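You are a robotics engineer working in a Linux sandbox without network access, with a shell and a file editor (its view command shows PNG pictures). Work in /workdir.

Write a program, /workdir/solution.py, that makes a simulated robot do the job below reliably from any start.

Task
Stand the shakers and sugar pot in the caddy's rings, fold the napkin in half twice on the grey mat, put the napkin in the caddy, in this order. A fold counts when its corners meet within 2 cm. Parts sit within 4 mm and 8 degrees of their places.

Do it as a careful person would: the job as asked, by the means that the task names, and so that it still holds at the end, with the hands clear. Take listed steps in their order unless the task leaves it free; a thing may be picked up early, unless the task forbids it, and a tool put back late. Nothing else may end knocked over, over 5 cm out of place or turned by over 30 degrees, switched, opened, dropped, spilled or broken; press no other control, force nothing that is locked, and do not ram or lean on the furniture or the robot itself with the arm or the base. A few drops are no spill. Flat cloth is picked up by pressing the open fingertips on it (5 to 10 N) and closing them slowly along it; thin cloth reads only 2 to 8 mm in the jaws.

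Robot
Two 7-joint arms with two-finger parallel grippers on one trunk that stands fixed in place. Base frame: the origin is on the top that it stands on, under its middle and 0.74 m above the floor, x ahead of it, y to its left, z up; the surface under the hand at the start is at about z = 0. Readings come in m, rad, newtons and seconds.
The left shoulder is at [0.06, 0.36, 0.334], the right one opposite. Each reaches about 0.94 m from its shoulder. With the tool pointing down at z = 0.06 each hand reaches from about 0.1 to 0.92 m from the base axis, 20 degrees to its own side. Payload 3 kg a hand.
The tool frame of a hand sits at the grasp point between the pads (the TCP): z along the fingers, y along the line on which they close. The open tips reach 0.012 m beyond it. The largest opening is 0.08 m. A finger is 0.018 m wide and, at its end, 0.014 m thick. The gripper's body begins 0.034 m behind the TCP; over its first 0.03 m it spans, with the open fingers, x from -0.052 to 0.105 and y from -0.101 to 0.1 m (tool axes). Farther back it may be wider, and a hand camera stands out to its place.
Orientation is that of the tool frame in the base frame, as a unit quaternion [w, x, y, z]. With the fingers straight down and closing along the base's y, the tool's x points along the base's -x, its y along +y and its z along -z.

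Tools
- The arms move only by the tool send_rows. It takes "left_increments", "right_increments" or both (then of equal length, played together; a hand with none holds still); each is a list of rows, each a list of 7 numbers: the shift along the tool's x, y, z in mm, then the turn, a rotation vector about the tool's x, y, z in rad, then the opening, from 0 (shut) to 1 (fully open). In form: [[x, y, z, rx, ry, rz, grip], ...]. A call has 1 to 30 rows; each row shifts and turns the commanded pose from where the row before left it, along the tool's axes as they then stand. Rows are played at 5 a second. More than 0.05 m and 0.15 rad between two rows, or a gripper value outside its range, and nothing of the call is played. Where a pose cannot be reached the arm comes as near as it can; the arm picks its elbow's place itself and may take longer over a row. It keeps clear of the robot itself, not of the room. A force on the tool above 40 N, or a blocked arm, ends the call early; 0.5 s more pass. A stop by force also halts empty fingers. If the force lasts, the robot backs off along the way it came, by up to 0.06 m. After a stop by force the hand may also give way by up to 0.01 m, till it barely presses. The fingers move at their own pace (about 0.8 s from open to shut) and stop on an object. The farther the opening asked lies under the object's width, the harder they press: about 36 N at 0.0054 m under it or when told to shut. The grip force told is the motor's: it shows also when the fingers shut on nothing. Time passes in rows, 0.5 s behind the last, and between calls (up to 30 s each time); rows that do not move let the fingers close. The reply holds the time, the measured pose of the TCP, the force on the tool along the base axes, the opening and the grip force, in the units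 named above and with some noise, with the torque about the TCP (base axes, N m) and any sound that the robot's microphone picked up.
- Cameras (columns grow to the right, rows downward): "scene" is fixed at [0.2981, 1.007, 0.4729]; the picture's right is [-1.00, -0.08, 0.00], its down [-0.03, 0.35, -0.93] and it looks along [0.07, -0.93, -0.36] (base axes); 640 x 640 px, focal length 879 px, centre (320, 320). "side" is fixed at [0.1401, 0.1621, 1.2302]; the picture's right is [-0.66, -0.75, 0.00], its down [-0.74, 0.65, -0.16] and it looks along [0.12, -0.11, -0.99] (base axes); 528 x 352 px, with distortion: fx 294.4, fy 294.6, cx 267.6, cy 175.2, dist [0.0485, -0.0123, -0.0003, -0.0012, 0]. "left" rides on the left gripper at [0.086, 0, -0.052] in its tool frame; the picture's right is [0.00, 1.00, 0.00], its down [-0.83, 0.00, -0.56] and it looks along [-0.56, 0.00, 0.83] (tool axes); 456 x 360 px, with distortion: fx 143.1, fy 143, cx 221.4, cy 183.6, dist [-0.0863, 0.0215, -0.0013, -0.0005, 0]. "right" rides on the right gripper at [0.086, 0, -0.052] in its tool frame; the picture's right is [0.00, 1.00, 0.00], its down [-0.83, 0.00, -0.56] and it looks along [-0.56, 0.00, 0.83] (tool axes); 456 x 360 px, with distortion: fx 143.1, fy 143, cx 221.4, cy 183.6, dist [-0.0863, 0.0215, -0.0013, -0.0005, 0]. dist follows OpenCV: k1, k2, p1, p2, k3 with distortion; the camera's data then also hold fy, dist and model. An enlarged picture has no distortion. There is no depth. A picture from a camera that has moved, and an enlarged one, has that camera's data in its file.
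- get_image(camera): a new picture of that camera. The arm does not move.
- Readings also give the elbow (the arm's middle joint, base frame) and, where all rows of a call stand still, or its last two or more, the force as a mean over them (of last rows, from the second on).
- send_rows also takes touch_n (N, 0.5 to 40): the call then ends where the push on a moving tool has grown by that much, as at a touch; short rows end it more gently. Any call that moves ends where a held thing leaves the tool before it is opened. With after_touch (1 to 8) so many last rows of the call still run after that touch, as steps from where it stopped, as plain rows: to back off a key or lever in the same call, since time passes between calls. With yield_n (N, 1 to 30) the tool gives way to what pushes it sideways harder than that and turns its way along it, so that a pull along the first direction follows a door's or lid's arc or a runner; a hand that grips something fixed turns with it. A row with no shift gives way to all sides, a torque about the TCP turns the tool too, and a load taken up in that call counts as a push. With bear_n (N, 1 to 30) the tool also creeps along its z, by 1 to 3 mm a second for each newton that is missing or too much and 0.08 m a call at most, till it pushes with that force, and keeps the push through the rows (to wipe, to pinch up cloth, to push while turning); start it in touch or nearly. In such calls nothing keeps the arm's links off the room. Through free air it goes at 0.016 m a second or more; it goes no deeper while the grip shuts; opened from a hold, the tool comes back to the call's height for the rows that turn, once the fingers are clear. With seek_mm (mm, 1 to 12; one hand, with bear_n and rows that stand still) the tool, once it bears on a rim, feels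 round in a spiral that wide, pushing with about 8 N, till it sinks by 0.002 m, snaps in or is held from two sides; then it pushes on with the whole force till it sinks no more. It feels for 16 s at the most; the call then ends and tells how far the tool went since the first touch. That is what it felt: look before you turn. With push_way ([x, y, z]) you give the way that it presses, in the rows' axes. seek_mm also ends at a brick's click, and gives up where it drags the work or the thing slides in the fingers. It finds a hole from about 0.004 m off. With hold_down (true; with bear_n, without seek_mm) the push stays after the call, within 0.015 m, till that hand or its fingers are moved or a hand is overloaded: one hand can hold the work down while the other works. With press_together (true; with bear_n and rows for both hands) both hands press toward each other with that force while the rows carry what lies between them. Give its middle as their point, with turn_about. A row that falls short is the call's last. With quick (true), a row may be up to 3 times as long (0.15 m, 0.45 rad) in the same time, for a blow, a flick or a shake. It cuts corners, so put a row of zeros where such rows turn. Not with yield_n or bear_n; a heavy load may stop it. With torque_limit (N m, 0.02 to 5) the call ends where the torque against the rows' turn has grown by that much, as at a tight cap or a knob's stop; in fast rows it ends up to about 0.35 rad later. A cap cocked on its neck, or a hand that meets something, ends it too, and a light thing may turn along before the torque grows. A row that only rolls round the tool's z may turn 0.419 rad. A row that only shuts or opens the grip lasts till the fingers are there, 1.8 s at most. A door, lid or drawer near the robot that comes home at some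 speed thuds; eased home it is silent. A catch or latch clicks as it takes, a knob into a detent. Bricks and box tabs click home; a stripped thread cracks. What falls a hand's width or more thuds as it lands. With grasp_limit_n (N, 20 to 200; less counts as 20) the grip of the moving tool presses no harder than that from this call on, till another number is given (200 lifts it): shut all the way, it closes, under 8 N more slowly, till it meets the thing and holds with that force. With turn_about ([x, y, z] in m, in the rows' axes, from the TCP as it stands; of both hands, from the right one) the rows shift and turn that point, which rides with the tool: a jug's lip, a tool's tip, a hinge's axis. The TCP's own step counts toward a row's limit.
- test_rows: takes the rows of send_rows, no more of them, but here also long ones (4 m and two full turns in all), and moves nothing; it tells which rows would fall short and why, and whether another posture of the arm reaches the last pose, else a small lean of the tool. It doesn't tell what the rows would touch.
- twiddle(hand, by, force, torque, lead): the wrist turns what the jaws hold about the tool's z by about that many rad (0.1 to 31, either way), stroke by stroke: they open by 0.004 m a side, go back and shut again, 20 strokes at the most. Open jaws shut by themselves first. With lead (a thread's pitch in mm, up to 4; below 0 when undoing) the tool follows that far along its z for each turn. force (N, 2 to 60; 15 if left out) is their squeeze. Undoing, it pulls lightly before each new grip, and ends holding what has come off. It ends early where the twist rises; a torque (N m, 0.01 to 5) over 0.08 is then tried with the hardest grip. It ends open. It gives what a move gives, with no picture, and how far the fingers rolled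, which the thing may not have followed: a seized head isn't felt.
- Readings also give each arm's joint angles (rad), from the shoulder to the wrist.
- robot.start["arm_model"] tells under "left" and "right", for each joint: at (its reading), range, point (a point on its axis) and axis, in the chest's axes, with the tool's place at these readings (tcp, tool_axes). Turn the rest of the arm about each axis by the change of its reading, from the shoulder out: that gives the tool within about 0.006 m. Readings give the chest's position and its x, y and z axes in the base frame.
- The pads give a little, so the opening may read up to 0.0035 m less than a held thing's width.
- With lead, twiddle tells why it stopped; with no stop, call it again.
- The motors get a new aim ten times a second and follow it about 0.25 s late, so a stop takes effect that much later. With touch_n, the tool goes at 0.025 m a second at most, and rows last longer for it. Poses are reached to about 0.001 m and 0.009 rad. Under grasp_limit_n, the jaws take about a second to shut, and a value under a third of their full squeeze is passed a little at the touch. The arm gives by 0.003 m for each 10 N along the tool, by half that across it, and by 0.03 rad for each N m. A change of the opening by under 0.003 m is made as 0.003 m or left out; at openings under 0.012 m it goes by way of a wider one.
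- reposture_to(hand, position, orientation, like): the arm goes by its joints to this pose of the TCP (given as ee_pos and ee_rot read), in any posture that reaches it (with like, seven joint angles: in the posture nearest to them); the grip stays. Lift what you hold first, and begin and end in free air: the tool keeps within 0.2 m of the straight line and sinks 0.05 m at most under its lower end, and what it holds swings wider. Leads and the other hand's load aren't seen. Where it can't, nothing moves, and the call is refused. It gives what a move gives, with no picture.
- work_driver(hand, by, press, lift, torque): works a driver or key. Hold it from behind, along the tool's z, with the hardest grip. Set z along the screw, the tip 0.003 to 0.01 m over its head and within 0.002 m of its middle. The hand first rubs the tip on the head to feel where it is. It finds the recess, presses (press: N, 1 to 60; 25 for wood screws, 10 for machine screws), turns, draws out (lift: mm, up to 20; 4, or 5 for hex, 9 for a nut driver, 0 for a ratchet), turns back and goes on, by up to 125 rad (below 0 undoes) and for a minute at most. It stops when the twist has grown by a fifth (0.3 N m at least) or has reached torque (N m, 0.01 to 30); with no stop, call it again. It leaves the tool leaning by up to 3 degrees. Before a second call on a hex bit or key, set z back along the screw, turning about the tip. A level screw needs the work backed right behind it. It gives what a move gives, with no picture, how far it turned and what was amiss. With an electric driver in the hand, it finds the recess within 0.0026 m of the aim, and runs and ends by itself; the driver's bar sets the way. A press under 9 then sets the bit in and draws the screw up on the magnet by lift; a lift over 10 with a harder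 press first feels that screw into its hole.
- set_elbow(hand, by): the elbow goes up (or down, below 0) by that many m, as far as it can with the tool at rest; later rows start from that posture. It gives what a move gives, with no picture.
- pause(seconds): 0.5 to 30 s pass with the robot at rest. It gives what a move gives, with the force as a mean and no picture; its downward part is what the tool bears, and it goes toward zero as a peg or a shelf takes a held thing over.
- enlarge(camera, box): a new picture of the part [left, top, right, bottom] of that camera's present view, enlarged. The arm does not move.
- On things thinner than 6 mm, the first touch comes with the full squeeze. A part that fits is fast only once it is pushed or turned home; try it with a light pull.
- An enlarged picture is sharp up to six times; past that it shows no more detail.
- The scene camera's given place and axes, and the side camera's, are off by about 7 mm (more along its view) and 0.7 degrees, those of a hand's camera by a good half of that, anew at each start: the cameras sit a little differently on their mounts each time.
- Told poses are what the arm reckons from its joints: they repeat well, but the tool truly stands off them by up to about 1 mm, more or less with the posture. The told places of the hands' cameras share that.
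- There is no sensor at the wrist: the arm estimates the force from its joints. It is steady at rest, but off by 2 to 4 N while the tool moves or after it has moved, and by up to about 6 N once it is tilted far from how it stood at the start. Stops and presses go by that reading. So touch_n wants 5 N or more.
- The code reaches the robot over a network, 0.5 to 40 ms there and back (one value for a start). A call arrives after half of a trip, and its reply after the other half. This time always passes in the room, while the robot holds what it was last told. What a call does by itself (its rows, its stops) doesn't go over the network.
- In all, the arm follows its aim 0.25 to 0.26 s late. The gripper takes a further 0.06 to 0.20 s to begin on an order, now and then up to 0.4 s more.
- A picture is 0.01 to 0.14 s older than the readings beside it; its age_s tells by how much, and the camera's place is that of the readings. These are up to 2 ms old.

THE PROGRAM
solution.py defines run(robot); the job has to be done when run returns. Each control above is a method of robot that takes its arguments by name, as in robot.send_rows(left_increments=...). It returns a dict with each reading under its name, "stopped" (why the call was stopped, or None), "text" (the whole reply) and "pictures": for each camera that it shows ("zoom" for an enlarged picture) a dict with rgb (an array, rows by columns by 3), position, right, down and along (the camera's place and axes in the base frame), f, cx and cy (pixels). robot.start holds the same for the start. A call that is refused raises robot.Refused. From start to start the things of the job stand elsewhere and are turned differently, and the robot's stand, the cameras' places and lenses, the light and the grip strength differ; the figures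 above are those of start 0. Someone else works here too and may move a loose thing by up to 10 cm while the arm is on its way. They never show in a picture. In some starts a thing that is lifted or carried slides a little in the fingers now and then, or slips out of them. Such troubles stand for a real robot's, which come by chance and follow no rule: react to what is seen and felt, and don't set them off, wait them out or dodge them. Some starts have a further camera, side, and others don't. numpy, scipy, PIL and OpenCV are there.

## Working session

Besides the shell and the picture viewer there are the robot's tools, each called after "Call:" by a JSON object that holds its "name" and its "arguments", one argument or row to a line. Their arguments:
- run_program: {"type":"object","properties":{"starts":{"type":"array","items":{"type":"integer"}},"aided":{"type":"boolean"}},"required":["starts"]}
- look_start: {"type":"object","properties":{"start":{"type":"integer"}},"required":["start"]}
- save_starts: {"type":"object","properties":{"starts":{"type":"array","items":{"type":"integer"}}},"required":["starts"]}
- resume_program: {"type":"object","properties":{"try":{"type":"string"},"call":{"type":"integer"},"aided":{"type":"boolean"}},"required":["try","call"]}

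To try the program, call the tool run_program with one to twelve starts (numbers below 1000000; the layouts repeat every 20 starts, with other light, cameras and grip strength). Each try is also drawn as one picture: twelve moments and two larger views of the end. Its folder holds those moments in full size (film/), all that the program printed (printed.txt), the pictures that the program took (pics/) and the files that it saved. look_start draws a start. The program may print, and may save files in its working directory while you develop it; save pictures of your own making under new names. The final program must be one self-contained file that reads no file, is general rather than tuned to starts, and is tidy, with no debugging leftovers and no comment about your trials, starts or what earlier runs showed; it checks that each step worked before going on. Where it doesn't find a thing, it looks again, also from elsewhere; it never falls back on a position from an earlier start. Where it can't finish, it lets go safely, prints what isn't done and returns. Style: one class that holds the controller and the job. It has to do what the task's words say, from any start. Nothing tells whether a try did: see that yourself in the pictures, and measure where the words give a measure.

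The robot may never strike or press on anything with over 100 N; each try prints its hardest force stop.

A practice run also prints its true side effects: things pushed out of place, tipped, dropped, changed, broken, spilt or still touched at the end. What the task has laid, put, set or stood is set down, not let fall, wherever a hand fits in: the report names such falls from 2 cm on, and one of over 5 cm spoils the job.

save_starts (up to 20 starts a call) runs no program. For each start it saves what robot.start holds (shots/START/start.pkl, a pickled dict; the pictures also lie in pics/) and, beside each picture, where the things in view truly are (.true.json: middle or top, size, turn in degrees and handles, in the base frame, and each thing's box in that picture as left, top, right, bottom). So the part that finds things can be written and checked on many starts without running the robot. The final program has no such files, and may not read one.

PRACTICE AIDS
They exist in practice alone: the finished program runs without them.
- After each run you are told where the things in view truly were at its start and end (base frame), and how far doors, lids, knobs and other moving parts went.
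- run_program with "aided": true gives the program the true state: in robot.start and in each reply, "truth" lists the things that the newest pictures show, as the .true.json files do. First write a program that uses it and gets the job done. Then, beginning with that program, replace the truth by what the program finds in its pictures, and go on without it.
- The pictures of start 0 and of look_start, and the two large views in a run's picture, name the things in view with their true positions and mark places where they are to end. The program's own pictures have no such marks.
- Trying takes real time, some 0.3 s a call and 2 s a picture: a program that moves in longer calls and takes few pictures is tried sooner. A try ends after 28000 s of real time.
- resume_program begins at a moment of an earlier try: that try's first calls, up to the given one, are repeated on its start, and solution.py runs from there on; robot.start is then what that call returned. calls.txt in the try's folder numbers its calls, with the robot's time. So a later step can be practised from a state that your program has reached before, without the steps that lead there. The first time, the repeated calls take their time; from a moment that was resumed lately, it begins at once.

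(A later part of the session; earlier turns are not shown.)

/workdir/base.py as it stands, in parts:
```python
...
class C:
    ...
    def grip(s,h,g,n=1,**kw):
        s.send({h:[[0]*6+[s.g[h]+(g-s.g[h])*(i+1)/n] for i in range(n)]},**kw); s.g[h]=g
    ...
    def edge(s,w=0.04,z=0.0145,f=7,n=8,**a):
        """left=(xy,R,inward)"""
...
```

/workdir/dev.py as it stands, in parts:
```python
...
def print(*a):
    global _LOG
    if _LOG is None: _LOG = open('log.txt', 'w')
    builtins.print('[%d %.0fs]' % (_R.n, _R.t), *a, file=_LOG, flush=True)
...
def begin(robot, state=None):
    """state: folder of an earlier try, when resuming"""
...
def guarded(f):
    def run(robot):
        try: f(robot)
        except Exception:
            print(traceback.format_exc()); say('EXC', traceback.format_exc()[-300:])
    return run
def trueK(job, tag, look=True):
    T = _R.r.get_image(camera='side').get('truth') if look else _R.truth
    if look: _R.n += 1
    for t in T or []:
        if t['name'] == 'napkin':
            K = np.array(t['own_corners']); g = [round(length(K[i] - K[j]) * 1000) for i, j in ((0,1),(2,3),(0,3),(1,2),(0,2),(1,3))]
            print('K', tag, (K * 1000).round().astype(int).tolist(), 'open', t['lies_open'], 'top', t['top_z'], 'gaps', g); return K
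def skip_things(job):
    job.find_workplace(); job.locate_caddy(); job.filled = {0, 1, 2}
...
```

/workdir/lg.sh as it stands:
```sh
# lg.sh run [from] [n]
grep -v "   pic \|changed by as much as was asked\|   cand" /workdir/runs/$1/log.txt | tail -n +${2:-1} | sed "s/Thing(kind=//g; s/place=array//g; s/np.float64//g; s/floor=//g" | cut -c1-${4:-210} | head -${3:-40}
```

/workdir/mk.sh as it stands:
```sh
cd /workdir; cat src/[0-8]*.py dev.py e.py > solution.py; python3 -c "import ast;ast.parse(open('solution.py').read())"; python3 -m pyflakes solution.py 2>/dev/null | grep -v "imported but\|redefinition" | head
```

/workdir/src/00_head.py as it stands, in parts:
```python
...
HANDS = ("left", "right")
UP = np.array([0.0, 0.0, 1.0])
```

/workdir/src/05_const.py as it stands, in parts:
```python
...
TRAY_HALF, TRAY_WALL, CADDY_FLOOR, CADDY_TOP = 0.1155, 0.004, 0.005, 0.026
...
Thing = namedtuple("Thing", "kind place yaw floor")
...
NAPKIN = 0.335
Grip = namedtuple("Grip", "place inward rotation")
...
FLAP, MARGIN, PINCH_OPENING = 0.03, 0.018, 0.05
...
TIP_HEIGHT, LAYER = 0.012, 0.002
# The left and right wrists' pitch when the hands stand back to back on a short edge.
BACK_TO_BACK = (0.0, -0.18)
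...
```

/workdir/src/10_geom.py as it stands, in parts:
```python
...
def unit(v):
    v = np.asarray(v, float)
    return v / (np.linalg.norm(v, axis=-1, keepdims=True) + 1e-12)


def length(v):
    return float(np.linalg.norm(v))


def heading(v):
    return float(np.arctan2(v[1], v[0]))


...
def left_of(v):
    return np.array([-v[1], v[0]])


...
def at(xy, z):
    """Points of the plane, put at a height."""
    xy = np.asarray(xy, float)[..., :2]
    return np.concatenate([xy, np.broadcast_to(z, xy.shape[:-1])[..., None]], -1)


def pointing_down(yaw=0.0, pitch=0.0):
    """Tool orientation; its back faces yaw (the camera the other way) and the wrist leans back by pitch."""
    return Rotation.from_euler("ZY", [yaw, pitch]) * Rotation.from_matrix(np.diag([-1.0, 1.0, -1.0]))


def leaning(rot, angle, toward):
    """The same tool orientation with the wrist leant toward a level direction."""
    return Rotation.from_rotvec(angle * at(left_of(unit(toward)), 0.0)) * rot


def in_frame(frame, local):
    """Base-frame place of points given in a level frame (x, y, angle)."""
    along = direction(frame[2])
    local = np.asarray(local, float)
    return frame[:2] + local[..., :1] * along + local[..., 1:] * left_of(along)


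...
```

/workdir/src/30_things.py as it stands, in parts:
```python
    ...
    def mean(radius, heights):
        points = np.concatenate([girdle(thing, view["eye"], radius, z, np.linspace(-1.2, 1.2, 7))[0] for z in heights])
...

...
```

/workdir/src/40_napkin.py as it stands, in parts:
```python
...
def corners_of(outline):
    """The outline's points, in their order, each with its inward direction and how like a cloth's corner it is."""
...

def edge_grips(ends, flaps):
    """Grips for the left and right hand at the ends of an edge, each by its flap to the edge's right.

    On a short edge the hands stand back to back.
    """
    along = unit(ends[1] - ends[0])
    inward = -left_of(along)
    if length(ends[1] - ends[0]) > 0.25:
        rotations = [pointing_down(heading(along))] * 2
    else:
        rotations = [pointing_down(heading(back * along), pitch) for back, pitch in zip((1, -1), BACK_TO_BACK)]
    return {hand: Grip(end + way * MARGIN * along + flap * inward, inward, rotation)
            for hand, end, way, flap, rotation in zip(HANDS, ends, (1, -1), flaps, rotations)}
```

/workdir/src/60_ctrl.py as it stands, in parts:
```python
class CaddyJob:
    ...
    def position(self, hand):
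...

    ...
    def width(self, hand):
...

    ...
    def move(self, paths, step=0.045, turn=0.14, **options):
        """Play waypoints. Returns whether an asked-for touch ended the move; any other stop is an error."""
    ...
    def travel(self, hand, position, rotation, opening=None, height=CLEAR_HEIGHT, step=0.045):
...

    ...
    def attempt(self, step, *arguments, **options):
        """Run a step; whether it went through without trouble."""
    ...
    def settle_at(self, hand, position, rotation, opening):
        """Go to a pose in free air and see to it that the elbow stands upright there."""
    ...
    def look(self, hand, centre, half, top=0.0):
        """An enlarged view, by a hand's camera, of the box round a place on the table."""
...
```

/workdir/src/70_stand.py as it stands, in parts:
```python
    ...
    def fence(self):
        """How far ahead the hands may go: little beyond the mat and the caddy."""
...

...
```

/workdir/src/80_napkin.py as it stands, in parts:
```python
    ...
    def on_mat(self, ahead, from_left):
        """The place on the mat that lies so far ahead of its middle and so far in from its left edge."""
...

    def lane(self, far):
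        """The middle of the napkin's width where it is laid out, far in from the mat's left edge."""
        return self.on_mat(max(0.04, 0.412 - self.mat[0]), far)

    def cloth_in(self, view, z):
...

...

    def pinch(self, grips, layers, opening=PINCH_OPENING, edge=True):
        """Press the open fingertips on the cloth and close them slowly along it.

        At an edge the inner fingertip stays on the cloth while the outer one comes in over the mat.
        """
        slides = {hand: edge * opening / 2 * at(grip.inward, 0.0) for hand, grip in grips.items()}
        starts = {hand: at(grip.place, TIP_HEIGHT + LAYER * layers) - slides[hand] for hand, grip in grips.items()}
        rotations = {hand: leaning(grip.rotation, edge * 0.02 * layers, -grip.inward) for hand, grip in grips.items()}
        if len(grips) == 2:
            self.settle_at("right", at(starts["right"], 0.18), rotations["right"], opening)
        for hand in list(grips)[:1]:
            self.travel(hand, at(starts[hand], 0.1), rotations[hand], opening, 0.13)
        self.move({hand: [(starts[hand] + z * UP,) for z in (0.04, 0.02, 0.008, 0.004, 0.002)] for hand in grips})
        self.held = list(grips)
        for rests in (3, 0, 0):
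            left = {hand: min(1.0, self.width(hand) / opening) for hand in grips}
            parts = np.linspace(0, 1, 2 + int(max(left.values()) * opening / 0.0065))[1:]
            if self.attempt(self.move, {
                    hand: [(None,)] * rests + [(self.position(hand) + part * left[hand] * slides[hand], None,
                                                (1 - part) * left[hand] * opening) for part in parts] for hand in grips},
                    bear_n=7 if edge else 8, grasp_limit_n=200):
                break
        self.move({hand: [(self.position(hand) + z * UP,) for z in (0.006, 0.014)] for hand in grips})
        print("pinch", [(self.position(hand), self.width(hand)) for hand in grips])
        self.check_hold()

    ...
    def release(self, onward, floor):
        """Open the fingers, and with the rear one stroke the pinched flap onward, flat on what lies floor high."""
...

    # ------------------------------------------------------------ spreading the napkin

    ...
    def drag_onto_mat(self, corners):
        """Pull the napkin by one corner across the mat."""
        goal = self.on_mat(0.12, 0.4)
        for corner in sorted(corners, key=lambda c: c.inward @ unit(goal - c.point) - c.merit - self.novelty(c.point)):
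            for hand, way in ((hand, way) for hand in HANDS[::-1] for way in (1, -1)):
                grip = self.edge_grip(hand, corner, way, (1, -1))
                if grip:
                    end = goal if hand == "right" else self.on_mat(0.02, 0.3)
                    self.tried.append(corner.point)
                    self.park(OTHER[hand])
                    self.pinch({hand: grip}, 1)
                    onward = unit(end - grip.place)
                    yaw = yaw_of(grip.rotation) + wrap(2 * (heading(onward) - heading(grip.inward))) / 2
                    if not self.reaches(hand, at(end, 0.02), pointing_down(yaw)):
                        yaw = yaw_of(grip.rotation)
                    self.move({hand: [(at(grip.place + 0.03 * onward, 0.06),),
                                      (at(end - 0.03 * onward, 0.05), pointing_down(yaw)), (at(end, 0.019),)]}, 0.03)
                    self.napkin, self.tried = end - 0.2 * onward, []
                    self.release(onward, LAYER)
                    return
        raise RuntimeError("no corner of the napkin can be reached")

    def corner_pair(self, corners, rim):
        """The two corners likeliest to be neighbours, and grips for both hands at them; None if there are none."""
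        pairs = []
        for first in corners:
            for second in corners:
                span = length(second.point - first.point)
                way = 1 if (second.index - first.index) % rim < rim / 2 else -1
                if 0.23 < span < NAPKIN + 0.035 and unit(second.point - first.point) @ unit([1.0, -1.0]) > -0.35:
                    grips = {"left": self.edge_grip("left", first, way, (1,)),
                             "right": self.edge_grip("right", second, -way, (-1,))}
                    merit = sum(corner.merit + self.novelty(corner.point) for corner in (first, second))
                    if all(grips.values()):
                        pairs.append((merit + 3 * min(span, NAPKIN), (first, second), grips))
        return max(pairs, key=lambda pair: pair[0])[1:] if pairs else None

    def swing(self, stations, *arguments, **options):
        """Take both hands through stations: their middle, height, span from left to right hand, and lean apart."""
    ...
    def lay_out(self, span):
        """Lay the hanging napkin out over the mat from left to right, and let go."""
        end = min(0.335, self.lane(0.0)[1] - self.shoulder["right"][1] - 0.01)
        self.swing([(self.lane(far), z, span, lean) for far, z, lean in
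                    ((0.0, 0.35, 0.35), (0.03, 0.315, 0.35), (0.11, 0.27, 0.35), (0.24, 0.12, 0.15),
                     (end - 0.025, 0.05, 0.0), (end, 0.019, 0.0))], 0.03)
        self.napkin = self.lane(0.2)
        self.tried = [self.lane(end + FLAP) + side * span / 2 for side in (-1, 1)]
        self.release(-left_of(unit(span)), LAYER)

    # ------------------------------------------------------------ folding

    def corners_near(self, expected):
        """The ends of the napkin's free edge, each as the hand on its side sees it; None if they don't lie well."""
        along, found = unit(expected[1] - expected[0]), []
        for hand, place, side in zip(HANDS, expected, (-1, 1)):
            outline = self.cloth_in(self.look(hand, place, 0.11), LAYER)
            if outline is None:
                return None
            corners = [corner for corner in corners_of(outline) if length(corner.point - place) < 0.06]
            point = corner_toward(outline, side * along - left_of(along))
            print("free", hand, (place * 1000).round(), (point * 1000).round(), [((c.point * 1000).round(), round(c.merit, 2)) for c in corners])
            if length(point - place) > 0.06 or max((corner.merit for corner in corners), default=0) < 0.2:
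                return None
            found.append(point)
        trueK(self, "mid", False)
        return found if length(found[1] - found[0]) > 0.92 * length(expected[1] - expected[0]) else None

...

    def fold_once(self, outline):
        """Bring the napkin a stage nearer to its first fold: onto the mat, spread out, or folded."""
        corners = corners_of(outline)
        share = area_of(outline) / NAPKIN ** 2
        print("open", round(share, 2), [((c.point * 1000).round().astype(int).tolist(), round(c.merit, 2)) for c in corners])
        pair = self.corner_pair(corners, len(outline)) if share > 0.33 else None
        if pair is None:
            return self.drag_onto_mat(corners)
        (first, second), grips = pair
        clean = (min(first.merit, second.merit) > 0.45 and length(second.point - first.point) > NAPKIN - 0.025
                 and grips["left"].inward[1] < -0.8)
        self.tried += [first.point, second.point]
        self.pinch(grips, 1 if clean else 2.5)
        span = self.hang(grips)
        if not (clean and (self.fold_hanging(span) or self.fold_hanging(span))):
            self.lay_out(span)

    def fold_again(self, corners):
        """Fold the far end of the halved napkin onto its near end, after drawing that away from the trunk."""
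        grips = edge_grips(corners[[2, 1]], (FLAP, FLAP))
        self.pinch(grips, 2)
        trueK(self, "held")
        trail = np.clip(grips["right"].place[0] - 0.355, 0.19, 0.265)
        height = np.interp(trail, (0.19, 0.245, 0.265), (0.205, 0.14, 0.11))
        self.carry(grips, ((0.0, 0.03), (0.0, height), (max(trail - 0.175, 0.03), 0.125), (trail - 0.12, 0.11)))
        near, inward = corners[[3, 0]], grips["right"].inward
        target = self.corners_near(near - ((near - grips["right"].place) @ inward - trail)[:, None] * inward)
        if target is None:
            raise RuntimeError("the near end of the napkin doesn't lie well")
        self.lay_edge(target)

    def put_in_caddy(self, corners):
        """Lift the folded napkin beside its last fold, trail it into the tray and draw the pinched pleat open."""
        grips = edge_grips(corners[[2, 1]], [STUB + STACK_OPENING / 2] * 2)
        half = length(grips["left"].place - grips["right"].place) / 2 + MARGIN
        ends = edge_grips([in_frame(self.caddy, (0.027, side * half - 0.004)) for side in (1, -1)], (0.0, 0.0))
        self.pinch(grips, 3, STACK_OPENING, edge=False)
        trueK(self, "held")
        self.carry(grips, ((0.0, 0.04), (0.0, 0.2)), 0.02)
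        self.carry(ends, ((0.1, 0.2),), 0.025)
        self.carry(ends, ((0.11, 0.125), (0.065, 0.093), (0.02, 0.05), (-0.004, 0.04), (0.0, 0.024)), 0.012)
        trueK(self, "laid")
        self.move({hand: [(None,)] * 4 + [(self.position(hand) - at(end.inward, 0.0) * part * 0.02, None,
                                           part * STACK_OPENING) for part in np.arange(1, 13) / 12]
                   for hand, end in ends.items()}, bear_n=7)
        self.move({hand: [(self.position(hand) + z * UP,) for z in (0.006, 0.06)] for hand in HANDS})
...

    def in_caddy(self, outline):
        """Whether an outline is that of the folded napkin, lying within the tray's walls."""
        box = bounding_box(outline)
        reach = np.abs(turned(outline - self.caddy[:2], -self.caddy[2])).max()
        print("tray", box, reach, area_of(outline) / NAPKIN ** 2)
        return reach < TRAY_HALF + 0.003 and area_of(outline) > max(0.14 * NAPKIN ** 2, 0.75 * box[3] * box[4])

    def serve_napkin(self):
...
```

```bash
cd /workdir; cp src/80_napkin.py /tmp/80_v2.py; cp src/40_napkin.py /tmp/40_v2.py; cp src/05_const.py /tmp/05_v2.py
python3 - <<'EOF'
import re
p='src/05_const.py'; s=open(p).read()
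s=s[:s.index("# The left and right wrists' pitch")]+'''# The wrists' pitch when the hands stand back to back on a short edge.
BACK_TO_BACK = -0.15
# A pinch folds the edge over, and once let go that strip stands up. It is taken again by its faces, bent the other
# way and let go from higher up. Stations: how far beyond the edge's place, the fingertips' height, the opening.
SET_DOWN = ((-0.045, 0.022, 0.0), (-0.03, 0.005, 0.0))
LET_RISE = ((-0.03, 0.005, 0.008), (-0.03, 0.005, 0.024)) + ((-0.015, 0.005, 0.05),) * 3
TAKE_AGAIN = tuple((-0.015, 0.002, opening) for opening in (0.05, 0.04, 0.03, 0.02, 0.012, 0.006, 0.0, 0.0, 0.0, 0.0))
BEND_BACK = ((-0.015, 0.024, 0.0), (-0.053, 0.024, 0.0), (-0.073, 0.014, 0.0))
BRING_OVER = ((-0.05, 0.044, 0.0), (-0.028, 0.029, 0.0))
LET_FALL = ((-0.025, 0.029, 0.012),) * 3 + ((-0.018, 0.032, 0.045), (-0.012, 0.035, 0.08), (-0.012, 0.035, 0.08))
'''
open(p,'w').write(s)

p='src/40_napkin.py'; s=open(p).read()
s=s[:s.index("def edge_grips")]+'''def edge_grips(ends, side, flap=0.0):
    """Grips for the left and right hand at the ends of an edge, facing to its left (side 1) or right (-1).

    On a short edge the hands stand back to back.
    """
    along = unit(ends[1] - ends[0])
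    inward = side * left_of(along)
    if length(ends[1] - ends[0]) > 0.25:
        rotations = [pointing_down(heading(along))] * 2
    else:
        rotations = [pointing_down(heading(back * along), BACK_TO_BACK) for back in (1, -1)]
    return {hand: Grip(end + way * MARGIN * along + flap * inward, inward, rotation)
            for hand, end, way, rotation in zip(HANDS, ends, (1, -1), rotations)}
'''
open(p,'w').write(s)

p='src/80_napkin.py'; s=open(p).read()
a=s.index("    def pinch("); b=s.index("    # ------------------------------------------------------------ spreading")
s=s[:a]+'''    def pinch(self, grips, layers):
        """Press the open fingertips down astride an edge, and close the outer one slowly toward the inner one."""
        slides = {hand: PINCH_OPENING / 2 * at(grip.inward, 0.0) for hand, grip in grips.items()}
        starts = {hand: at(grip.place, TIP_HEIGHT + LAYER * layers) - slides[hand] for hand, grip in grips.items()}
        rotations = {hand: leaning(grip.rotation, 0.02 * layers, -grip.inward) for hand, grip in grips.items()}
        if len(grips) == 2:
            self.settle_at("right", at(starts["right"], 0.18), rotations["right"], PINCH_OPENING)
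        for hand in list(grips)[:1]:
            self.travel(hand, at(starts[hand], 0.1), rotations[hand], PINCH_OPENING, 0.13)
        self.move({hand: [(starts[hand] + z * UP,) for z in (0.04, 0.02, 0.008, 0.004, 0.002)] for hand in grips})
        self.held = list(grips)
        for rests in (3, 0, 0):
            left = {hand: min(1.0, self.width(hand) / PINCH_OPENING) for hand in grips}
            parts = np.linspace(0, 1, 2 + int(max(left.values()) * PINCH_OPENING / 0.0065))[1:]
            paths = {hand: [(None,)] * rests + [(self.position(hand) + part * left[hand] * slides[hand], None,
                                                 (1 - part) * left[hand] * PINCH_OPENING) for part in parts]
                     for hand in grips}
            if self.attempt(self.move, paths, bear_n=7, grasp_limit_n=200):
                break
        self.move({hand: [(self.position(hand) + z * UP,) for z in (0.006, 0.014)] for hand in grips})
        print("pinch", [(self.position(hand), self.width(hand)) for hand in grips])
        self.check_hold()

    def holds_cloth(self, hand):
        return self.opening[hand] == 0 and self.width(hand) > 0.0006

    def check_hold(self):
        if not all(self.holds_cloth(hand) for hand in self.held):
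            raise RuntimeError("the napkin isn't in the fingers")

    def carry(self, grips, stations, floor=0.0, step=0.015):
        """Take the hands through stations: how far inward of their grips, the tips' height over a floor, the opening."""
        self.move({hand: [(at(grip.place + inward * grip.inward, TIP_HEIGHT + floor + z), grip.rotation, *opening)
                          for inward, z, *opening in stations] for hand, grip in grips.items()}, step)
        self.check_hold()

    def lay_edge(self, grips, floor, target=None):
        """Lay the held edge flat at the grips' places, floor high, and lift the hands.

        Where it is to meet the ends of another edge (target), these are looked at again before it is let go.
        """
        self.carry(grips, SET_DOWN, floor)
        trueK(self, "laid")
        self.held = []
        self.carry(grips, LET_RISE + TAKE_AGAIN, floor, 0.02)
        print("again", [self.width(hand) for hand in grips])
        trueK(self, "again")
        self.held = [hand for hand in grips if self.holds_cloth(hand)]
        self.carry(grips, BEND_BACK, floor)
        if target is not None:
            seen = self.corners_near(target, 0.022, 0.06)
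            grips = edge_grips([old if new is None else new for old, new in zip(target, seen)], -1)
        self.carry(grips, BRING_OVER, floor)
        self.held = []
        self.carry(grips, LET_FALL, floor)
        self.move({hand: [(at(self.position(hand)[:2] + [0.0, aside], z),) for aside, z in stations]
                   for hand, stations in (("left", ((0.0, 0.09), (0.12, 0.17))), ("right", ((0.0, 0.09), (0.0, 0.2))))
                   if hand in grips})

'''+s[b:]
s=s.replace('''                    self.move({hand: [(at(grip.place + 0.03 * onward, 0.06),),
                                      (at(end - 0.03 * onward, 0.05), pointing_down(yaw)), (at(end, 0.019),)]}, 0.03)
                    self.napkin, self.tried = end - 0.2 * onward, []
                    self.release(onward, LAYER)
''','''                    self.move({hand: [(at(grip.place + 0.03 * onward, 0.06),),
                                      (at(end - 0.03 * onward, 0.05), pointing_down(yaw))]}, 0.03)
                    self.napkin, self.tried = end - 0.2 * onward, []
                    self.lay_edge({hand: Grip(end + FLAP * onward, onward, pointing_down(yaw))}, LAYER)
''')
s=s.replace('''                     (end - 0.025, 0.05, 0.0), (end, 0.019, 0.0))], 0.03)
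        self.napkin = self.lane(0.2)
        self.tried = [self.lane(end + FLAP) + side * span / 2 for side in (-1, 1)]
        self.release(-left_of(unit(span)), LAYER)
''','''                     (end - 0.025, 0.05, 0.0))], 0.03)
        self.napkin = self.lane(0.2)
        self.tried = [self.lane(end + FLAP) + side * (span / 2 + MARGIN * unit(span)) for side in (-1, 1)]
        self.lay_edge(edge_grips(self.tried, -1), LAYER)
''')
a=s.index("    def corners_near("); b=s.index("    def fold_once(")
s=s[:a]+'''    def corners_near(self, expected, reach, half):
        """The ends of the napkin's free edge, each as the hand on its side sees it; None for one that doesn't lie well."""
        along, found = unit(expected[1] - expected[0]), []
        for hand, place, side in zip(HANDS, expected, (-1, 1)):
            outline = self.cloth_in(self.look(hand, place, half), LAYER * (1 + self.folds))
            corners = [corner for corner in ([] if outline is None else corners_of(outline))
                       if length(corner.point - place) < reach and corner.inward @ (left_of(along) - side * along) > 1.0]
            print("free", hand, (place * 1000).round(), [((c.point * 1000).round(), round(c.merit, 2)) for c in corners])
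            best = max(corners, key=lambda corner: corner.merit, default=None)
            found.append(best.point if best and best.merit > 0.2 else None)
        trueK(self, "mid", False)
        return found

    def close_fold(self, target):
        """Bring the held edge down, from the top of its arc, on the ends of the free edge."""
        grips, floor = edge_grips(target, -1), 2 * LAYER * (self.folds + 1)
        self.carry(grips, ((-0.09, 0.075),), floor)
        self.napkin = np.mean(target, 0) - NAPKIN / 4 * grips["left"].inward
        self.lay_edge(grips, floor, target)
        self.folds += 1

    def fold_hanging(self, span):
        """Trail the hanging napkin's lower half onto the mat and lay the held edge back on the free one.

        Returns False, with the napkin hanging again, if its free corners don't lie well.
        """
        far = min(0.33, self.lane(0.0)[1] - self.shoulder["right"][1] + 0.02)
        self.swing([(self.lane(far - back), z, span, lean) for back, z, lean in
                    ((0.215, 0.36, 0.5), (0.0, 0.355, 0.5), (0.025, 0.315, 0.5), (0.115, 0.28, 0.45), (0.265, 0.2, 0.2),
                     (0.295, 0.115, 0.0), (0.25, 0.125, 0.0), (0.195, 0.11, 0.0))], 0.026)
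        target = self.corners_near([self.lane(far - 0.07) + side * unit(span) * NAPKIN / 2 for side in (-1, 1)], 0.06, 0.11)
        if any(corner is None for corner in target) or length(target[1] - target[0]) < 0.92 * NAPKIN:
            self.swing([(self.lane(0.04), 0.37, span, 0.35)], 0.03)
            return False
        self.close_fold(target)
        return True

'''+s[b:]
a=s.index("    def fold_again("); b=s.index("    def in_caddy(")
s=s[:a]+'''    def fold_again(self, corners):
        """Fold the far end of the halved napkin onto its near end, after drawing that away from the trunk."""
        grips = edge_grips(corners[[2, 1]], -1, FLAP)
        self.pinch(grips, 2)
        trueK(self, "held")
        near, inward, place = corners[[3, 0]], grips["right"].inward, grips["right"].place
        top = place[0] - min(self.fence() - 0.11, 0.6)
        self.carry(grips, ((0.0, 0.02), (top, 0.19), (top + 0.025, 0.115), (top + 0.07, 0.1)))
        expected = near - ((near - place) @ inward - top - 0.2)[:, None] * inward
        _, corner = self.corners_near(expected, 0.06, 0.11)
        if corner is None:
            raise RuntimeError("the near end of the napkin doesn't lie well")
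        self.close_fold([corner + corners[2] - corners[1], corner])

    def put_in_caddy(self, corners):
        """Lift the folded napkin by its open edge and trail it into the tray."""
        half = length(corners[3] - corners[0]) / 2
        ends = edge_grips([in_frame(self.caddy, (0.073, side * half)) for side in (1, -1)], 1)
        grips = edge_grips(corners[[3, 0]], 1, FLAP + 0.005)
        self.pinch(grips, 4)
        trueK(self, "held")
        self.carry(grips, ((0.0, 0.02), (0.05, 0.1), (0.08, 0.23)), step=0.02)
        self.carry(ends, ((-0.17, 0.23),), step=0.025)
        self.carry(ends, ((-0.17, 0.155), (-0.145, 0.125), (-0.085, 0.07)), step=0.012)
        self.napkin = self.caddy[:2]
        self.lay_edge(ends, CADDY_FLOOR + 4 * LAYER)

'''+s[b:]
s=s.replace('''                if 0.23 < span < NAPKIN + 0.035 and''','''                if 0.23 < span < NAPKIN + 0.035 and''')
open(p,'w').write(s)
EOF
cat > e.py <<'EOF'
@guarded
def run(robot):
    job=begin(robot); skip_things(job); job.serve_napkin()
EOF
sh mk.sh; grep -n "open \|pinch" runs/050_start13/log.txt runs/050_start1/log.txt | cut -c1-260
```

```text
runs/050_start13/log.txt:10:[21 36s] K seen0 [[169, 137, 1], [140, -19, 1], [301, -28, 1], [303, 155, 1]] open 0.3 top 0.043 gaps [159, 183, 135, 161, 211, 238]
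runs/050_start13/log.txt:11:[21 36s] open 0.29 [([134, 16], np.float64(0.0)), ([142, -17], np.float64(0.62)), ([208, -46], np.float64(0.15)), ([331, -21], np.float64(0.55)), ([324, 93], np.float64(0.23)), ([302, 152], np.float64(0.75)), ([145, 151], np.float64
runs/050_start13/log.txt:12:[25 44s] pinch [(array([0.3052, 0.0032, 0.0259]), 0.0017)]
runs/050_start13/log.txt:14:[30 55s] K seen0 [[221, -125, 5], [203, -454, 1], [520, -452, 1], [485, -161, 1]] open 0.8 top 0.027 gaps [330, 293, 266, 317, 443, 407]
runs/050_start13/log.txt:15:[30 55s] open 0.79 [([201, -452], np.float64(0.83)), ([517, -450], np.float64(0.69)), ([483, -163], np.float64(0.8)), ([217, -123], np.float64(0.71))]
runs/050_start13/log.txt:16:[36 72s] pinch [(array([ 0.4571, -0.1883,  0.0241]), 0.0017), (array([ 0.481 , -0.4527,  0.0243]), 0.002)]
runs/050_start1/log.txt:10:[21 36s] K seen0 [[219, 187, 1], [190, 31, 1], [351, 22, 1], [353, 205, 1]] open 0.3 top 0.043 gaps [159, 183, 135, 161, 211, 238]
runs/050_start1/log.txt:11:[21 36s] open 0.29 [([186, 65], np.float64(0.0)), ([193, 31], np.float64(0.55)), ([256, 1], np.float64(0.19)), ([379, 29], np.float64(0.44)), ([376, 139], np.float64(0.3)), ([353, 200], np.float64(0.74)), ([197, 199], np.float64(0.1)
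runs/050_start1/log.txt:12:[25 43s] pinch [(array([0.354 , 0.0515, 0.0241]), 0.0017)]
runs/050_start1/log.txt:14:[30 55s] K seen0 [[278, -71, 5], [255, -401, 1], [574, -404, 1], [541, -114, 1]] open 0.81 top 0.027 gaps [331, 292, 267, 319, 446, 405]
runs/050_start1/log.txt:15:[30 55s] open 0.8 [([256, -402], np.float64(0.71)), ([574, -405], np.float64(0.71)), ([543, -118], np.float64(0.7)), ([278, -72], np.float64(0.63))]
runs/050_start1/log.txt:16:[36 70s] pinch [(array([ 0.5185, -0.1431,  0.0239]), 0.0), (array([ 0.5386, -0.4063,  0.0252]), 0.0019)]
runs/050_start1/log.txt:29:    self.pinch(grips, 1 if clean else 2.5)
runs/050_start1/log.txt:31:  File "solution.py", line 1081, in pinch
```

```bash
cd /workdir; sh lg.sh 050_start13 10 14 330; grep -n "open \|pinch\|K seen0" runs/050_start5/log.txt | cut -c1-230
```

```text
[39 82s] Traceback (most recent call last):
  File "solution.py", line 1351, in run
    try: f(robot)
         ~^^^^^^^
  File "solution.py", line 1374, in run
    job=begin(robot); skip_things(job); job.serve_napkin()
                                        ~~~~~~~~~~~~~~~~^^
  File "solution.py", line 1296, in serve_napkin
    self.fold_once(outline)
    ~~~~~~~~~~~~~~^^^^^^^^^
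  File "solution.py", line 1246, in fold_once
    self.lay_out(span)
    ~~~~~~~~~~~~^^^^^^
  File "solution.py", line 1181, in lay_out
10:[22 38s] K seen0 [[219, 187, 1], [190, 31, 1], [351, 22, 1], [353, 205, 1]] open 0.3 top 0.043 gaps [159, 183, 135, 161, 211, 238]
11:[22 38s] open 0.29 [([185, 65], np.float64(0.0)), ([192, 32], np.float64(0.51)), ([256, 3], np.float64(0.1)), ([382, 28], np.float64(0.56)), ([375, 140], np.float64(0.26)), ([354, 201], np.float64(0.74)), ([197, 200], np.float6
12:[26 46s] pinch [(array([0.3561, 0.0511, 0.0236]), 0.0018)]
14:[31 57s] K seen0 [[283, -67, 5], [253, -396, 1], [500, -432, 1], [542, -120, 1]] open 0.79 top 0.023 gaps [330, 315, 264, 250, 425, 400]
15:[31 57s] open 0.77 [([254, -394], np.float64(0.87)), ([534, -438], np.float64(0.67)), ([541, -123], np.float64(0.58)), ([283, -67], np.float64(0.75))]
16:[37 73s] pinch [(array([ 0.5146, -0.145 ,  0.0235]), 0.002), (array([ 0.5042, -0.4185,  0.0239]), 0.0086)]
20:[45 100s] K seen0 [[303, -49, 1], [640, -110, 1], [594, -355, 4], [270, -386, 8]] open 0.88 top 0.017 gaps [342, 326, 339, 249, 422, 462]
21:[45 100s] open 0.87 [([269, -387], np.float64(0.87)), ([597, -392], np.float64(0.76)), ([638, -113], np.float64(0.84)), ([305, -51], np.float64(0.79))]
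22:[50 112s] pinch [(array([ 0.3189, -0.0827,  0.0244]), 0.0022), (array([ 0.6126, -0.1364,  0.023 ]), 0.002)]
29:[56 125s] K mid [[271, -121, 97], [609, -120, 99], [615, -239, 1], [286, -242, 8]] open 0.55 top 0.112 gaps [338, 329, 151, 154, 376, 357]
30:[58 128s] K laid [[280, -217, 8], [615, -222, 9], [618, -248, 1], [286, -242, 8]] open 0.51 top 0.022 gaps [335, 332, 26, 27, 339, 330]
32:[63 140s] K seen1 [[281, -241, 15], [615, -244, 15], [618, -248, 1], [286, -244, 4]] open 0.51 top 0.015 gaps [334, 332, 12, 15, 337, 329]
35:[68 155s] pinch [(array([ 0.602 , -0.1013,  0.0255]), 0.0018), (array([ 0.5906, -0.2277,  0.0241]), 0.0019)]
36:[69 155s] K held [[284, -241, 15], [592, -218, 28], [590, -237, 21], [289, -244, 3]] open 0.47 top 0.028 gaps [309, 302, 13, 20, 306, 305]
```

```bash
cd /workdir; python3 - <<'EOF'
p='src/80_napkin.py'; s=open(p).read()
s=s.replace('''    def lane(self, far):
        """The middle of the napkin's width where it is laid out, far in from the mat's left edge."""
        return self.on_mat(max(0.04, 0.412 - self.mat[0]), far)
''','''    def lane(self, far, ahead=0.412):
        """The middle of the napkin's width where it is laid, far in from the mat's left edge and well ahead of the trunk."""
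        return self.on_mat(max(0.04, ahead - self.mat[0]), far)
''')
s=s.replace("self.swing([(self.lane(far), z, span, lean) for far, z, lean in","self.swing([(self.lane(far, 0.44), z, span, lean) for far, z, lean in")
s=s.replace("self.tried = [self.lane(end + FLAP) + side","self.tried = [self.lane(end + FLAP, 0.44) + side")
a=s.index("    def pinch("); b=s.index("    def holds_cloth")
s=s[:a]+'''    def pinch(self, grips, layers):
        """Pick up an edge; a hand that misses it tries again farther in."""
        for inward in (0.0, 0.012):
            missing = {hand: grip for hand, grip in grips.items() if not self.holds_cloth(hand)}
            starts = {hand: (at(grip.place + (inward - PINCH_OPENING / 2) * grip.inward, TIP_HEIGHT + LAYER * layers),
                             leaning(grip.rotation, 0.02 * layers, -grip.inward)) for hand, grip in missing.items()}
            if not inward:
                for hand, z in list(zip(starts, (0.1, 0.18)))[::-1]:
                    self.settle_at(hand, at(starts[hand][0], z), starts[hand][1], PINCH_OPENING)
            if missing:
                self.move({hand: [(position + z * UP, rotation, PINCH_OPENING) for z in (0.04, 0.04, 0.02, 0.008, 0.004, 0.002)]
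                           for hand, (position, rotation) in starts.items()})
                self.close_on_edge(missing)
        self.held = list(grips)
        self.check_hold()

    def close_on_edge(self, grips):
        """With the open fingertips pressed down astride an edge, bring the outer one slowly to the inner one."""
        for rests in (3, 0, 0):
            widths = {hand: min(PINCH_OPENING, self.width(hand)) for hand in grips}
            parts = np.linspace(0, 1, 2 + int(max(widths.values()) / 0.0065))[1:]
            paths = {hand: [(None,)] * rests + [(self.position(hand) + part * width / 2 * at(grips[hand].inward, 0.0), None,
                                                 (1 - part) * width) for part in parts] for hand, width in widths.items()}
            if self.attempt(self.move, paths, bear_n=7, grasp_limit_n=200):
                break
        self.move({hand: [(self.position(hand) + z * UP,) for z in (0.006, 0.014)] for hand in grips})
        print("pinch", [(self.position(hand), self.width(hand)) for hand in grips])

'''+s[b:]
open(p,'w').write(s)
EOF
sh mk.sh
```

```text
(no output)
```

Call:
{"name": "run_program", "arguments": {
  "starts": [1,2,5,7,13,16],
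  "aided": true
}}

```text
start 1: the program ran to its end; ended at 70 s after 40 calls; force stops 0; side effects: none; picture: runs/058_start1/film.png
truly, at the start (base frame, m): shaker middle [0.232, 0.28, 0.037], turned 112.0 degrees; shaker middle [0.421, 0.312, 0.037], turned 122.0 degrees; sugar pot middle [0.34, 0.346, 0.037], turned 117.0 degrees; napkin middle [0.276, 0.108, 0.014], its own corners [[0.219, 0.187, 0.001], [0.19, 0.031, 0.001], [0.351, 0.022, 0.001], [0.353, 0.205, 0.001]], 30% lying open; grey mat top [0.4, -0.285, 0.0], turned 90.0 degrees; caddy top [0.575, 0.125, 0.005], turned 90.0 degrees; caddy middle [0.544, 0.125, 0.013], turned 90.0 degrees
truly, at the end (base frame, m): shaker middle [0.232, 0.28, 0.037], turned 112.0 degrees; shaker middle [0.421, 0.312, 0.037], turned 122.0 degrees; sugar pot middle [0.34, 0.346, 0.037], turned 117.0 degrees; napkin middle [0.427, -0.275, 0.004], its own corners [[0.291, -0.079, 0.005], [0.256, -0.411, 0.001], [0.532, -0.446, 0.001], [0.521, -0.135, 0.001]], 76% lying open; grey mat top [0.4, -0.285, 0.0], turned 90.0 degrees; caddy top [0.575, 0.125, 0.005], turned 90.0 degrees; caddy middle [0.544, 0.125, 0.013], turned 90.0 degrees
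EXC 328, in call
    r = f(**k); s.n += 1; s.t = r.get('t', s.t)
           ~~~~~~~~~~~~^^
Refused: it found no way there; nothing moved

start 2: the program ran to its end; ended at 188 s after 83 calls; force stops 0; side effects: none; picture: runs/058_start2/film.png
truly, at the start (base frame, m): shaker middle [0.093, 0.122, 0.037], turned 121.0 degrees; shaker middle [0.362, 0.236, 0.037], turned 91.0 degrees; sugar pot middle [0.284, 0.255, 0.037], turned 125.0 degrees; napkin middle [0.276, 0.108, 0.014], its own corners [[0.219, 0.187, 0.001], [0.19, 0.031, 0.001], [0.351, 0.022, 0.001], [0.353, 0.205, 0.001]], 30% lying open; grey mat top [0.4, -0.285, 0.0], turned 90.0 degrees; caddy top [0.575, 0.125, 0.005], turned 90.0 degrees; caddy middle [0.544, 0.125, 0.013], turned 90.0 degrees
truly, at the end (base frame, m): shaker middle [0.093, 0.122, 0.037], turned 121.0 degrees; shaker middle [0.362, 0.236, 0.037], turned 91.0 degrees; sugar pot middle [0.284, 0.255, 0.037], turned 125.0 degrees; napkin middle [0.449, -0.232, 0.004], its own corners [[0.286, -0.059, 0.001], [0.316, -0.327, 0.002], [0.559, -0.403, 0.005], [0.47, -0.113, 0.01]], 72% lying open; grey mat top [0.4, -0.285, 0.0], turned 90.0 degrees; caddy top [0.575, 0.125, 0.005], turned 90.0 degrees; caddy middle [0.544, 0.125, 0.013], turned 90.0 degrees
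EXC 328, in call
    r = f(**k); s.n += 1; s.t = r.get('t', s.t)
           ~~~~~~~~~~~~^^
Refused: it found no way there; nothing moved

start 5: the program ran to its end; ended at 82 s after 44 calls; force stops 0; side effects: none; picture: runs/058_start5/film.png
truly, at the start (base frame, m): shaker middle [0.239, 0.242, 0.037], turned 112.0 degrees; shaker middle [0.349, 0.246, 0.037], turned 105.0 degrees; sugar pot middle [0.331, 0.344, 0.037], turned 70.0 degrees; napkin middle [0.276, 0.108, 0.014], its own corners [[0.219, 0.187, 0.001], [0.19, 0.031, 0.001], [0.351, 0.022, 0.001], [0.353, 0.205, 0.001]], 30% lying open; grey mat top [0.4, -0.285, 0.0], turned 90.0 degrees; caddy top [0.575, 0.125, 0.005], turned 90.0 degrees; caddy middle [0.544, 0.125, 0.013], turned 90.0 degrees
truly, at the end (base frame, m): shaker middle [0.239, 0.242, 0.037], turned 112.0 degrees; shaker middle [0.349, 0.246, 0.037], turned 105.0 degrees; sugar pot middle [0.331, 0.344, 0.037], turned 70.0 degrees; napkin middle [0.426, -0.271, 0.004], its own corners [[0.284, -0.088, 0.002], [0.25, -0.405, 0.001], [0.548, -0.387, 0.014], [0.55, -0.143, 0.004]], 79% lying open; grey mat top [0.4, -0.285, 0.0], turned 90.0 degrees; caddy top [0.575, 0.125, 0.005], turned 90.0 degrees; caddy middle [0.544, 0.125, 0.013], turned 90.0 degrees
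EXC in grips})
    ~~~~~~~~~^^^^^^^^^^^^^^^^^^^^^^^^^^^^^^^^^^^^^^^^^^^^^^^^^^^^^^^^^^^^^^^^^^^^^^^^^^^^^^^^^^^^^
  File "solution.py", line 654, in move
    raise RuntimeError(stopped)
RuntimeError: stopped in row 2 (right hand): the held thing left the tool; the commanded pose is now the measured one

start 7: the program ran to its end; ended at 134 s after 68 calls; force stops 0; side effects: spring napkin is still touched; picture: runs/058_start7/film.png
truly, at the start (base frame, m): shaker middle [0.125, 0.198, 0.037], turned 65.0 degrees; shaker middle [0.417, 0.291, 0.037], turned 123.0 degrees; sugar pot middle [0.284, 0.267, 0.037], turned 100.0 degrees; napkin middle [0.276, 0.108, 0.014], its own corners [[0.219, 0.187, 0.001], [0.19, 0.031, 0.001], [0.351, 0.022, 0.001], [0.353, 0.205, 0.001]], 30% lying open; grey mat top [0.4, -0.285, 0.0], turned 90.0 degrees; caddy top [0.575, 0.125, 0.005], turned 90.0 degrees; caddy middle [0.544, 0.125, 0.013], turned 90.0 degrees
truly, at the end (base frame, m): shaker middle [0.125, 0.198, 0.037], turned 65.0 degrees; shaker middle [0.417, 0.291, 0.037], turned 123.0 degrees; sugar pot middle [0.284, 0.267, 0.037], turned 100.0 degrees; napkin middle [0.411, -0.288, 0.004], its own corners [[0.194, -0.19, 0.001], [0.516, -0.113, 0.001], [0.597, -0.371, 0.021], [0.289, -0.346, 0.003]], 72% lying open; grey mat top [0.4, -0.285, 0.0], turned 90.0 degrees; caddy top [0.575, 0.125, 0.005], turned 90.0 degrees; caddy middle [0.544, 0.125, 0.013], turned 90.0 degrees; folded purple t-shirt middle [0.55, -0.695, 0.01], turned -91.0 degrees; folded purple t-shirt middle [0.541, -0.694, 0.052], turned -90.0 degrees; folded purple t-shirt middle [0.547, -0.7, 0.031], turned -89.0 degrees
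EXC  in grips})
    ~~~~~~~~~^^^^^^^^^^^^^^^^^^^^^^^^^^^^^^^^^^^^^^^^^^^^^^^^^^^^^^^^^^^^^^^^^^^^^^^^^^^^^^^^^^^^^
  File "solution.py", line 654, in move
    raise RuntimeError(stopped)
RuntimeError: stopped in row 2 (left hand): the held thing left the tool; the commanded pose is now the measured one

start 13: the program ran to its end; ended at 189 s after 90 calls; force stops 3, the hardest at 40 N; side effects: none; picture: runs/058_start13/film.png
truly, at the start (base frame, m): shaker middle [0.132, 0.218, 0.037], turned 95.0 degrees; shaker middle [0.311, 0.205, 0.037], turned 75.0 degrees; sugar pot middle [0.24, 0.234, 0.037], turned 127.0 degrees; napkin middle [0.226, 0.058, 0.014], its own corners [[0.169, 0.137, 0.001], [0.14, -0.019, 0.001], [0.301, -0.028, 0.001], [0.303, 0.155, 0.001]], 30% lying open; grey mat top [0.35, -0.335, 0.0], turned 90.0 degrees; caddy top [0.525, 0.075, 0.005], turned 90.0 degrees; caddy middle [0.494, 0.075, 0.013], turned 90.0 degrees
truly, at the end (base frame, m): shaker middle [0.132, 0.218, 0.037], turned 95.0 degrees; shaker middle [0.311, 0.205, 0.037], turned 75.0 degrees; sugar pot middle [0.24, 0.234, 0.037], turned 127.0 degrees; napkin middle [0.426, -0.224, 0.003], its own corners [[0.256, -0.3, 0.011], [0.587, -0.303, 0.004], [0.587, -0.314, 0.001], [0.257, -0.301, 0.001]], 51% lying open; grey mat top [0.35, -0.335, 0.0], turned 90.0 degrees; caddy top [0.525, 0.075, 0.005], turned 90.0 degrees; caddy middle [0.494, 0.075, 0.013], turned 90.0 degrees
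EXC    ^^^^^^^^^^^^^^^^^^^^^^^^^^^^^^^^^^^^^^^^^^^^^^^^^^
  File "solution.py", line 654, in move
    raise RuntimeError(stopped)
RuntimeError: stopped in row 3 (left hand): the force on the tool passed its limit at 40 N (the readings are from after the stop); the commanded pose is now the measured one

start 16: the program ran to its end; ended at 756 s after 363 calls; force stops 0; side effects: none; picture: runs/058_start16/film.png
truly, at the start (base frame, m): shaker middle [0.283, 0.231, 0.037], turned 97.0 degrees; shaker middle [0.336, 0.282, 0.037], turned 86.0 degrees; sugar pot middle [0.38, 0.358, 0.037], turned 58.0 degrees; napkin middle [0.276, 0.108, 0.014], its own corners [[0.219, 0.187, 0.001], [0.19, 0.031, 0.001], [0.351, 0.022, 0.001], [0.353, 0.205, 0.001]], 30% lying open; grey mat top [0.4, -0.285, 0.0], turned 90.0 degrees; caddy top [0.575, 0.125, 0.005], turned 90.0 degrees; caddy middle [0.544, 0.125, 0.013], turned 90.0 degrees
truly, at the end (base frame, m): shaker middle [0.283, 0.231, 0.037], turned 97.0 degrees; shaker middle [0.336, 0.282, 0.037], turned 86.0 degrees; sugar pot middle [0.38, 0.358, 0.037], turned 58.0 degrees; napkin middle [0.495, -0.417, 0.013], its own corners [[0.558, -0.452, 0.002], [0.529, -0.439, 0.031], [0.498, -0.431, 0.008], [0.523, -0.496, 0.001]], 19% lying open; grey mat top [0.4, -0.285, 0.0], turned 90.0 degrees; caddy top [0.575, 0.125, 0.005], turned 90.0 degrees; folded purple t-shirt middle [0.542, -0.695, 0.052], turned -90.0 degrees; folded purple t-shirt middle [0.547, -0.7, 0.031], turned -89.0 degrees; folded purple t-shirt middle [0.55, -0.696, 0.01], turned -91.0 degrees; pink t-shirt middle [0.287, -0.716, 0.033], its own corners (two of the hem, then the upper outer ends) [[0.271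, -0.763, 0.001], [0.274, -0.698, 0.001], [0.27, -0.63, 0.001], [0.326, -0.78, 0.001]], the middle of its top edge [0.284, -0.672, 0.04], 18% lying open
EXC 79, in run
    job=begin(robot); skip_things(job); job.serve_napkin()
                                        ~~~~~~~~~~~~~~~~^^
  File "solution.py", line 1308, in serve_napkin
    raise RuntimeError("the napkin isn't folded and in the caddy")
RuntimeError: the napkin isn't folded and in the caddy
```

```bash
cd /workdir; python3 ks.py 058
```

```text
058_start1   n2 [39 70s]  an arm fell short of its aim
058_start2   n4 [82 188s]  an arm fell short of its aim
058_start5   n2 [44 82s]  stopped in row 2 (right hand): the held thing left the tool; the comm
058_start7   n3 [68 134s]  stopped in row 2 (left hand): the held thing left the tool; the comma
058_start13  n3 ( -1   1 10) (  0  11  3) [88 186s]  stopped in row 21 (left hand): the force on the tool passed its limit [90 188s]  stopped in row 3 (left hand): the force on the tool passed its limit 
058_start16  n18 (  5   3  1) (  1  29  3) |(  3   2  4)(193 102  5)( 10  23  5) 218/218 
```

```bash
cd /workdir; sed -i "s/say('EXC', traceback.format_exc()\[-300:\])/say('EXC', traceback.format_exc().strip().split('\\\\n')[-1][:110])/" dev.py
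cat > lg.sh <<'EOF'
# lg.sh run [from] [n] [width] [pattern]
grep -v "   pic \|changed by as much as was asked\|   cand\|^ \|Traceback" /workdir/runs/$1/log.txt | grep "${5:-.}" | tail -n +${2:-1} | sed "s/Thing(kind=//g; s/place=array//g; s/np.float64//g; s/floor=//g; s/array//g; s/, /,/g; s/ top .*//; s/  */ /g" | cut -c1-${4:-210} | head -${3:-40}
EOF
for s in 1 2 5 7; do echo == $s; sh lg.sh 058_start$s 1 100 170 | tail -n 9; done
```

```text
== 1
[26 46s] pinch [(([0.3583,0.0516,0.0249]),0.0017)]
[29 51s] K laid [[280,-70,5],[253,-398,1],[512,-429,0],[508,-113,1]] open 0.74
[30 55s] again [0.002]
[31 55s] K again [[291,-79,5],[252,-406,1],[522,-447,0],[521,-135,1]] open 0.76
[37 64s] K seen0 [[291,-79,5],[256,-411,1],[532,-446,1],[521,-135,1]] open 0.76
[37 64s] open 0.76 [([256,-412],(0.72)),([540,-441],(0.32)),([522,-137],(0.12)),([290,-80],(0.63))]
[39 70s] >> travel left hand out of reach,approached as far as the arm can: row 17 (row 17: the arm would meet the other arm; short by 0.012 m and 0.017 rad)
[39 70s] Trouble: an arm fell short of its aim
Refused: it found no way there; nothing moved
== 2
[67 157s] span [0.2566 0.0007] [[0.6,0.3,-0.8],[-3.2,-1.2,-1.6]]
[70 162s] K laid [[278,-44,1],[304,-343,1],[546,-348,14],[464,-96,9]] open 0.72
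[71 167s] again [0.0016,0.0019]
[72 167s] K again [[277,-55,1],[309,-366,13],[548,-364,26],[463,-104,9]] open 0.73
[80 182s] K seen0 [[286,-59,1],[316,-327,2],[559,-403,5],[470,-113,10]] open 0.72
[80 182s] open 0.7 [([295,-356],(0.61)),([565,-402],(0.67)),([532,-73],(0.6)),([286,-60],(0.78))]
[82 188s] >> travel left hand out of reach,approached as far as the arm can: row 15 (row 15: the arm would meet the other arm; short by 0.004 m and 0.0 rad)
[82 188s] Trouble: an arm fell short of its aim
Refused: it found no way there; nothing moved
== 5
[27 47s] pinch [(([0.3566,0.0521,0.024 ]),0.0018)]
[30 52s] K laid [[275,-72,5],[252,-401,1],[537,-394,1],[535,-109,1]] open 0.79
[31 56s] again [0.0017]
[32 56s] K again [[282,-76,5],[249,-403,1],[552,-398,3],[544,-119,1]] open 0.81
[38 65s] K seen0 [[282,-76,5],[250,-405,1],[548,-387,12],[544,-119,1]] open 0.81
[38 65s] open 0.8 [([250,-403],(0.81)),([540,-437],(0.32)),([545,-121],(0.8)),([282,-76],(0.71))]
[44 82s] >> close_on_edge stopped in row 2 (right hand): the held thing left the tool; the commanded pose is now the measured one
[44 82s] Trouble: stopped in row 2 (right hand): the held thing left the tool; the commanded pose is now the measured one
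RuntimeError: stopped in row 2 (right hand): the held thing left the tool; the commanded pose is now the measured one
== 7
[49 94s] span [ 0.2989 -0.0001] [[1.1,0.6,0.6],[-4.7,0.6,-2.9]]
[52 99s] K laid [[195,-195,1],[528,-118,1],[610,-341,22],[283,-349,6]] open 0.66
[53 104s] again [0.0026,0.0021]
[54 104s] K again [[196,-195,1],[528,-118,1],[612,-365,19],[289,-364,2]] open 0.7
[62 120s] K seen0 [[195,-191,1],[528,-117,1],[613,-331,4],[287,-348,3]] open 0.71
[62 120s] open 0.71 [([263,-382],(0.19)),([611,-343],(0.64)),([569,-250],(0.0)),([526,-119],(0.76)),([193,-193],(0.84))]
[68 134s] >> close_on_edge stopped in row 2 (left hand): the held thing left the tool; the commanded pose is now the measured one
[68 134s] Trouble: stopped in row 2 (left hand): the held thing left the tool; the commanded pose is now the measured one
RuntimeError: stopped in row 2 (left hand): the held thing left the tool; the commanded pose is now the measured one
```

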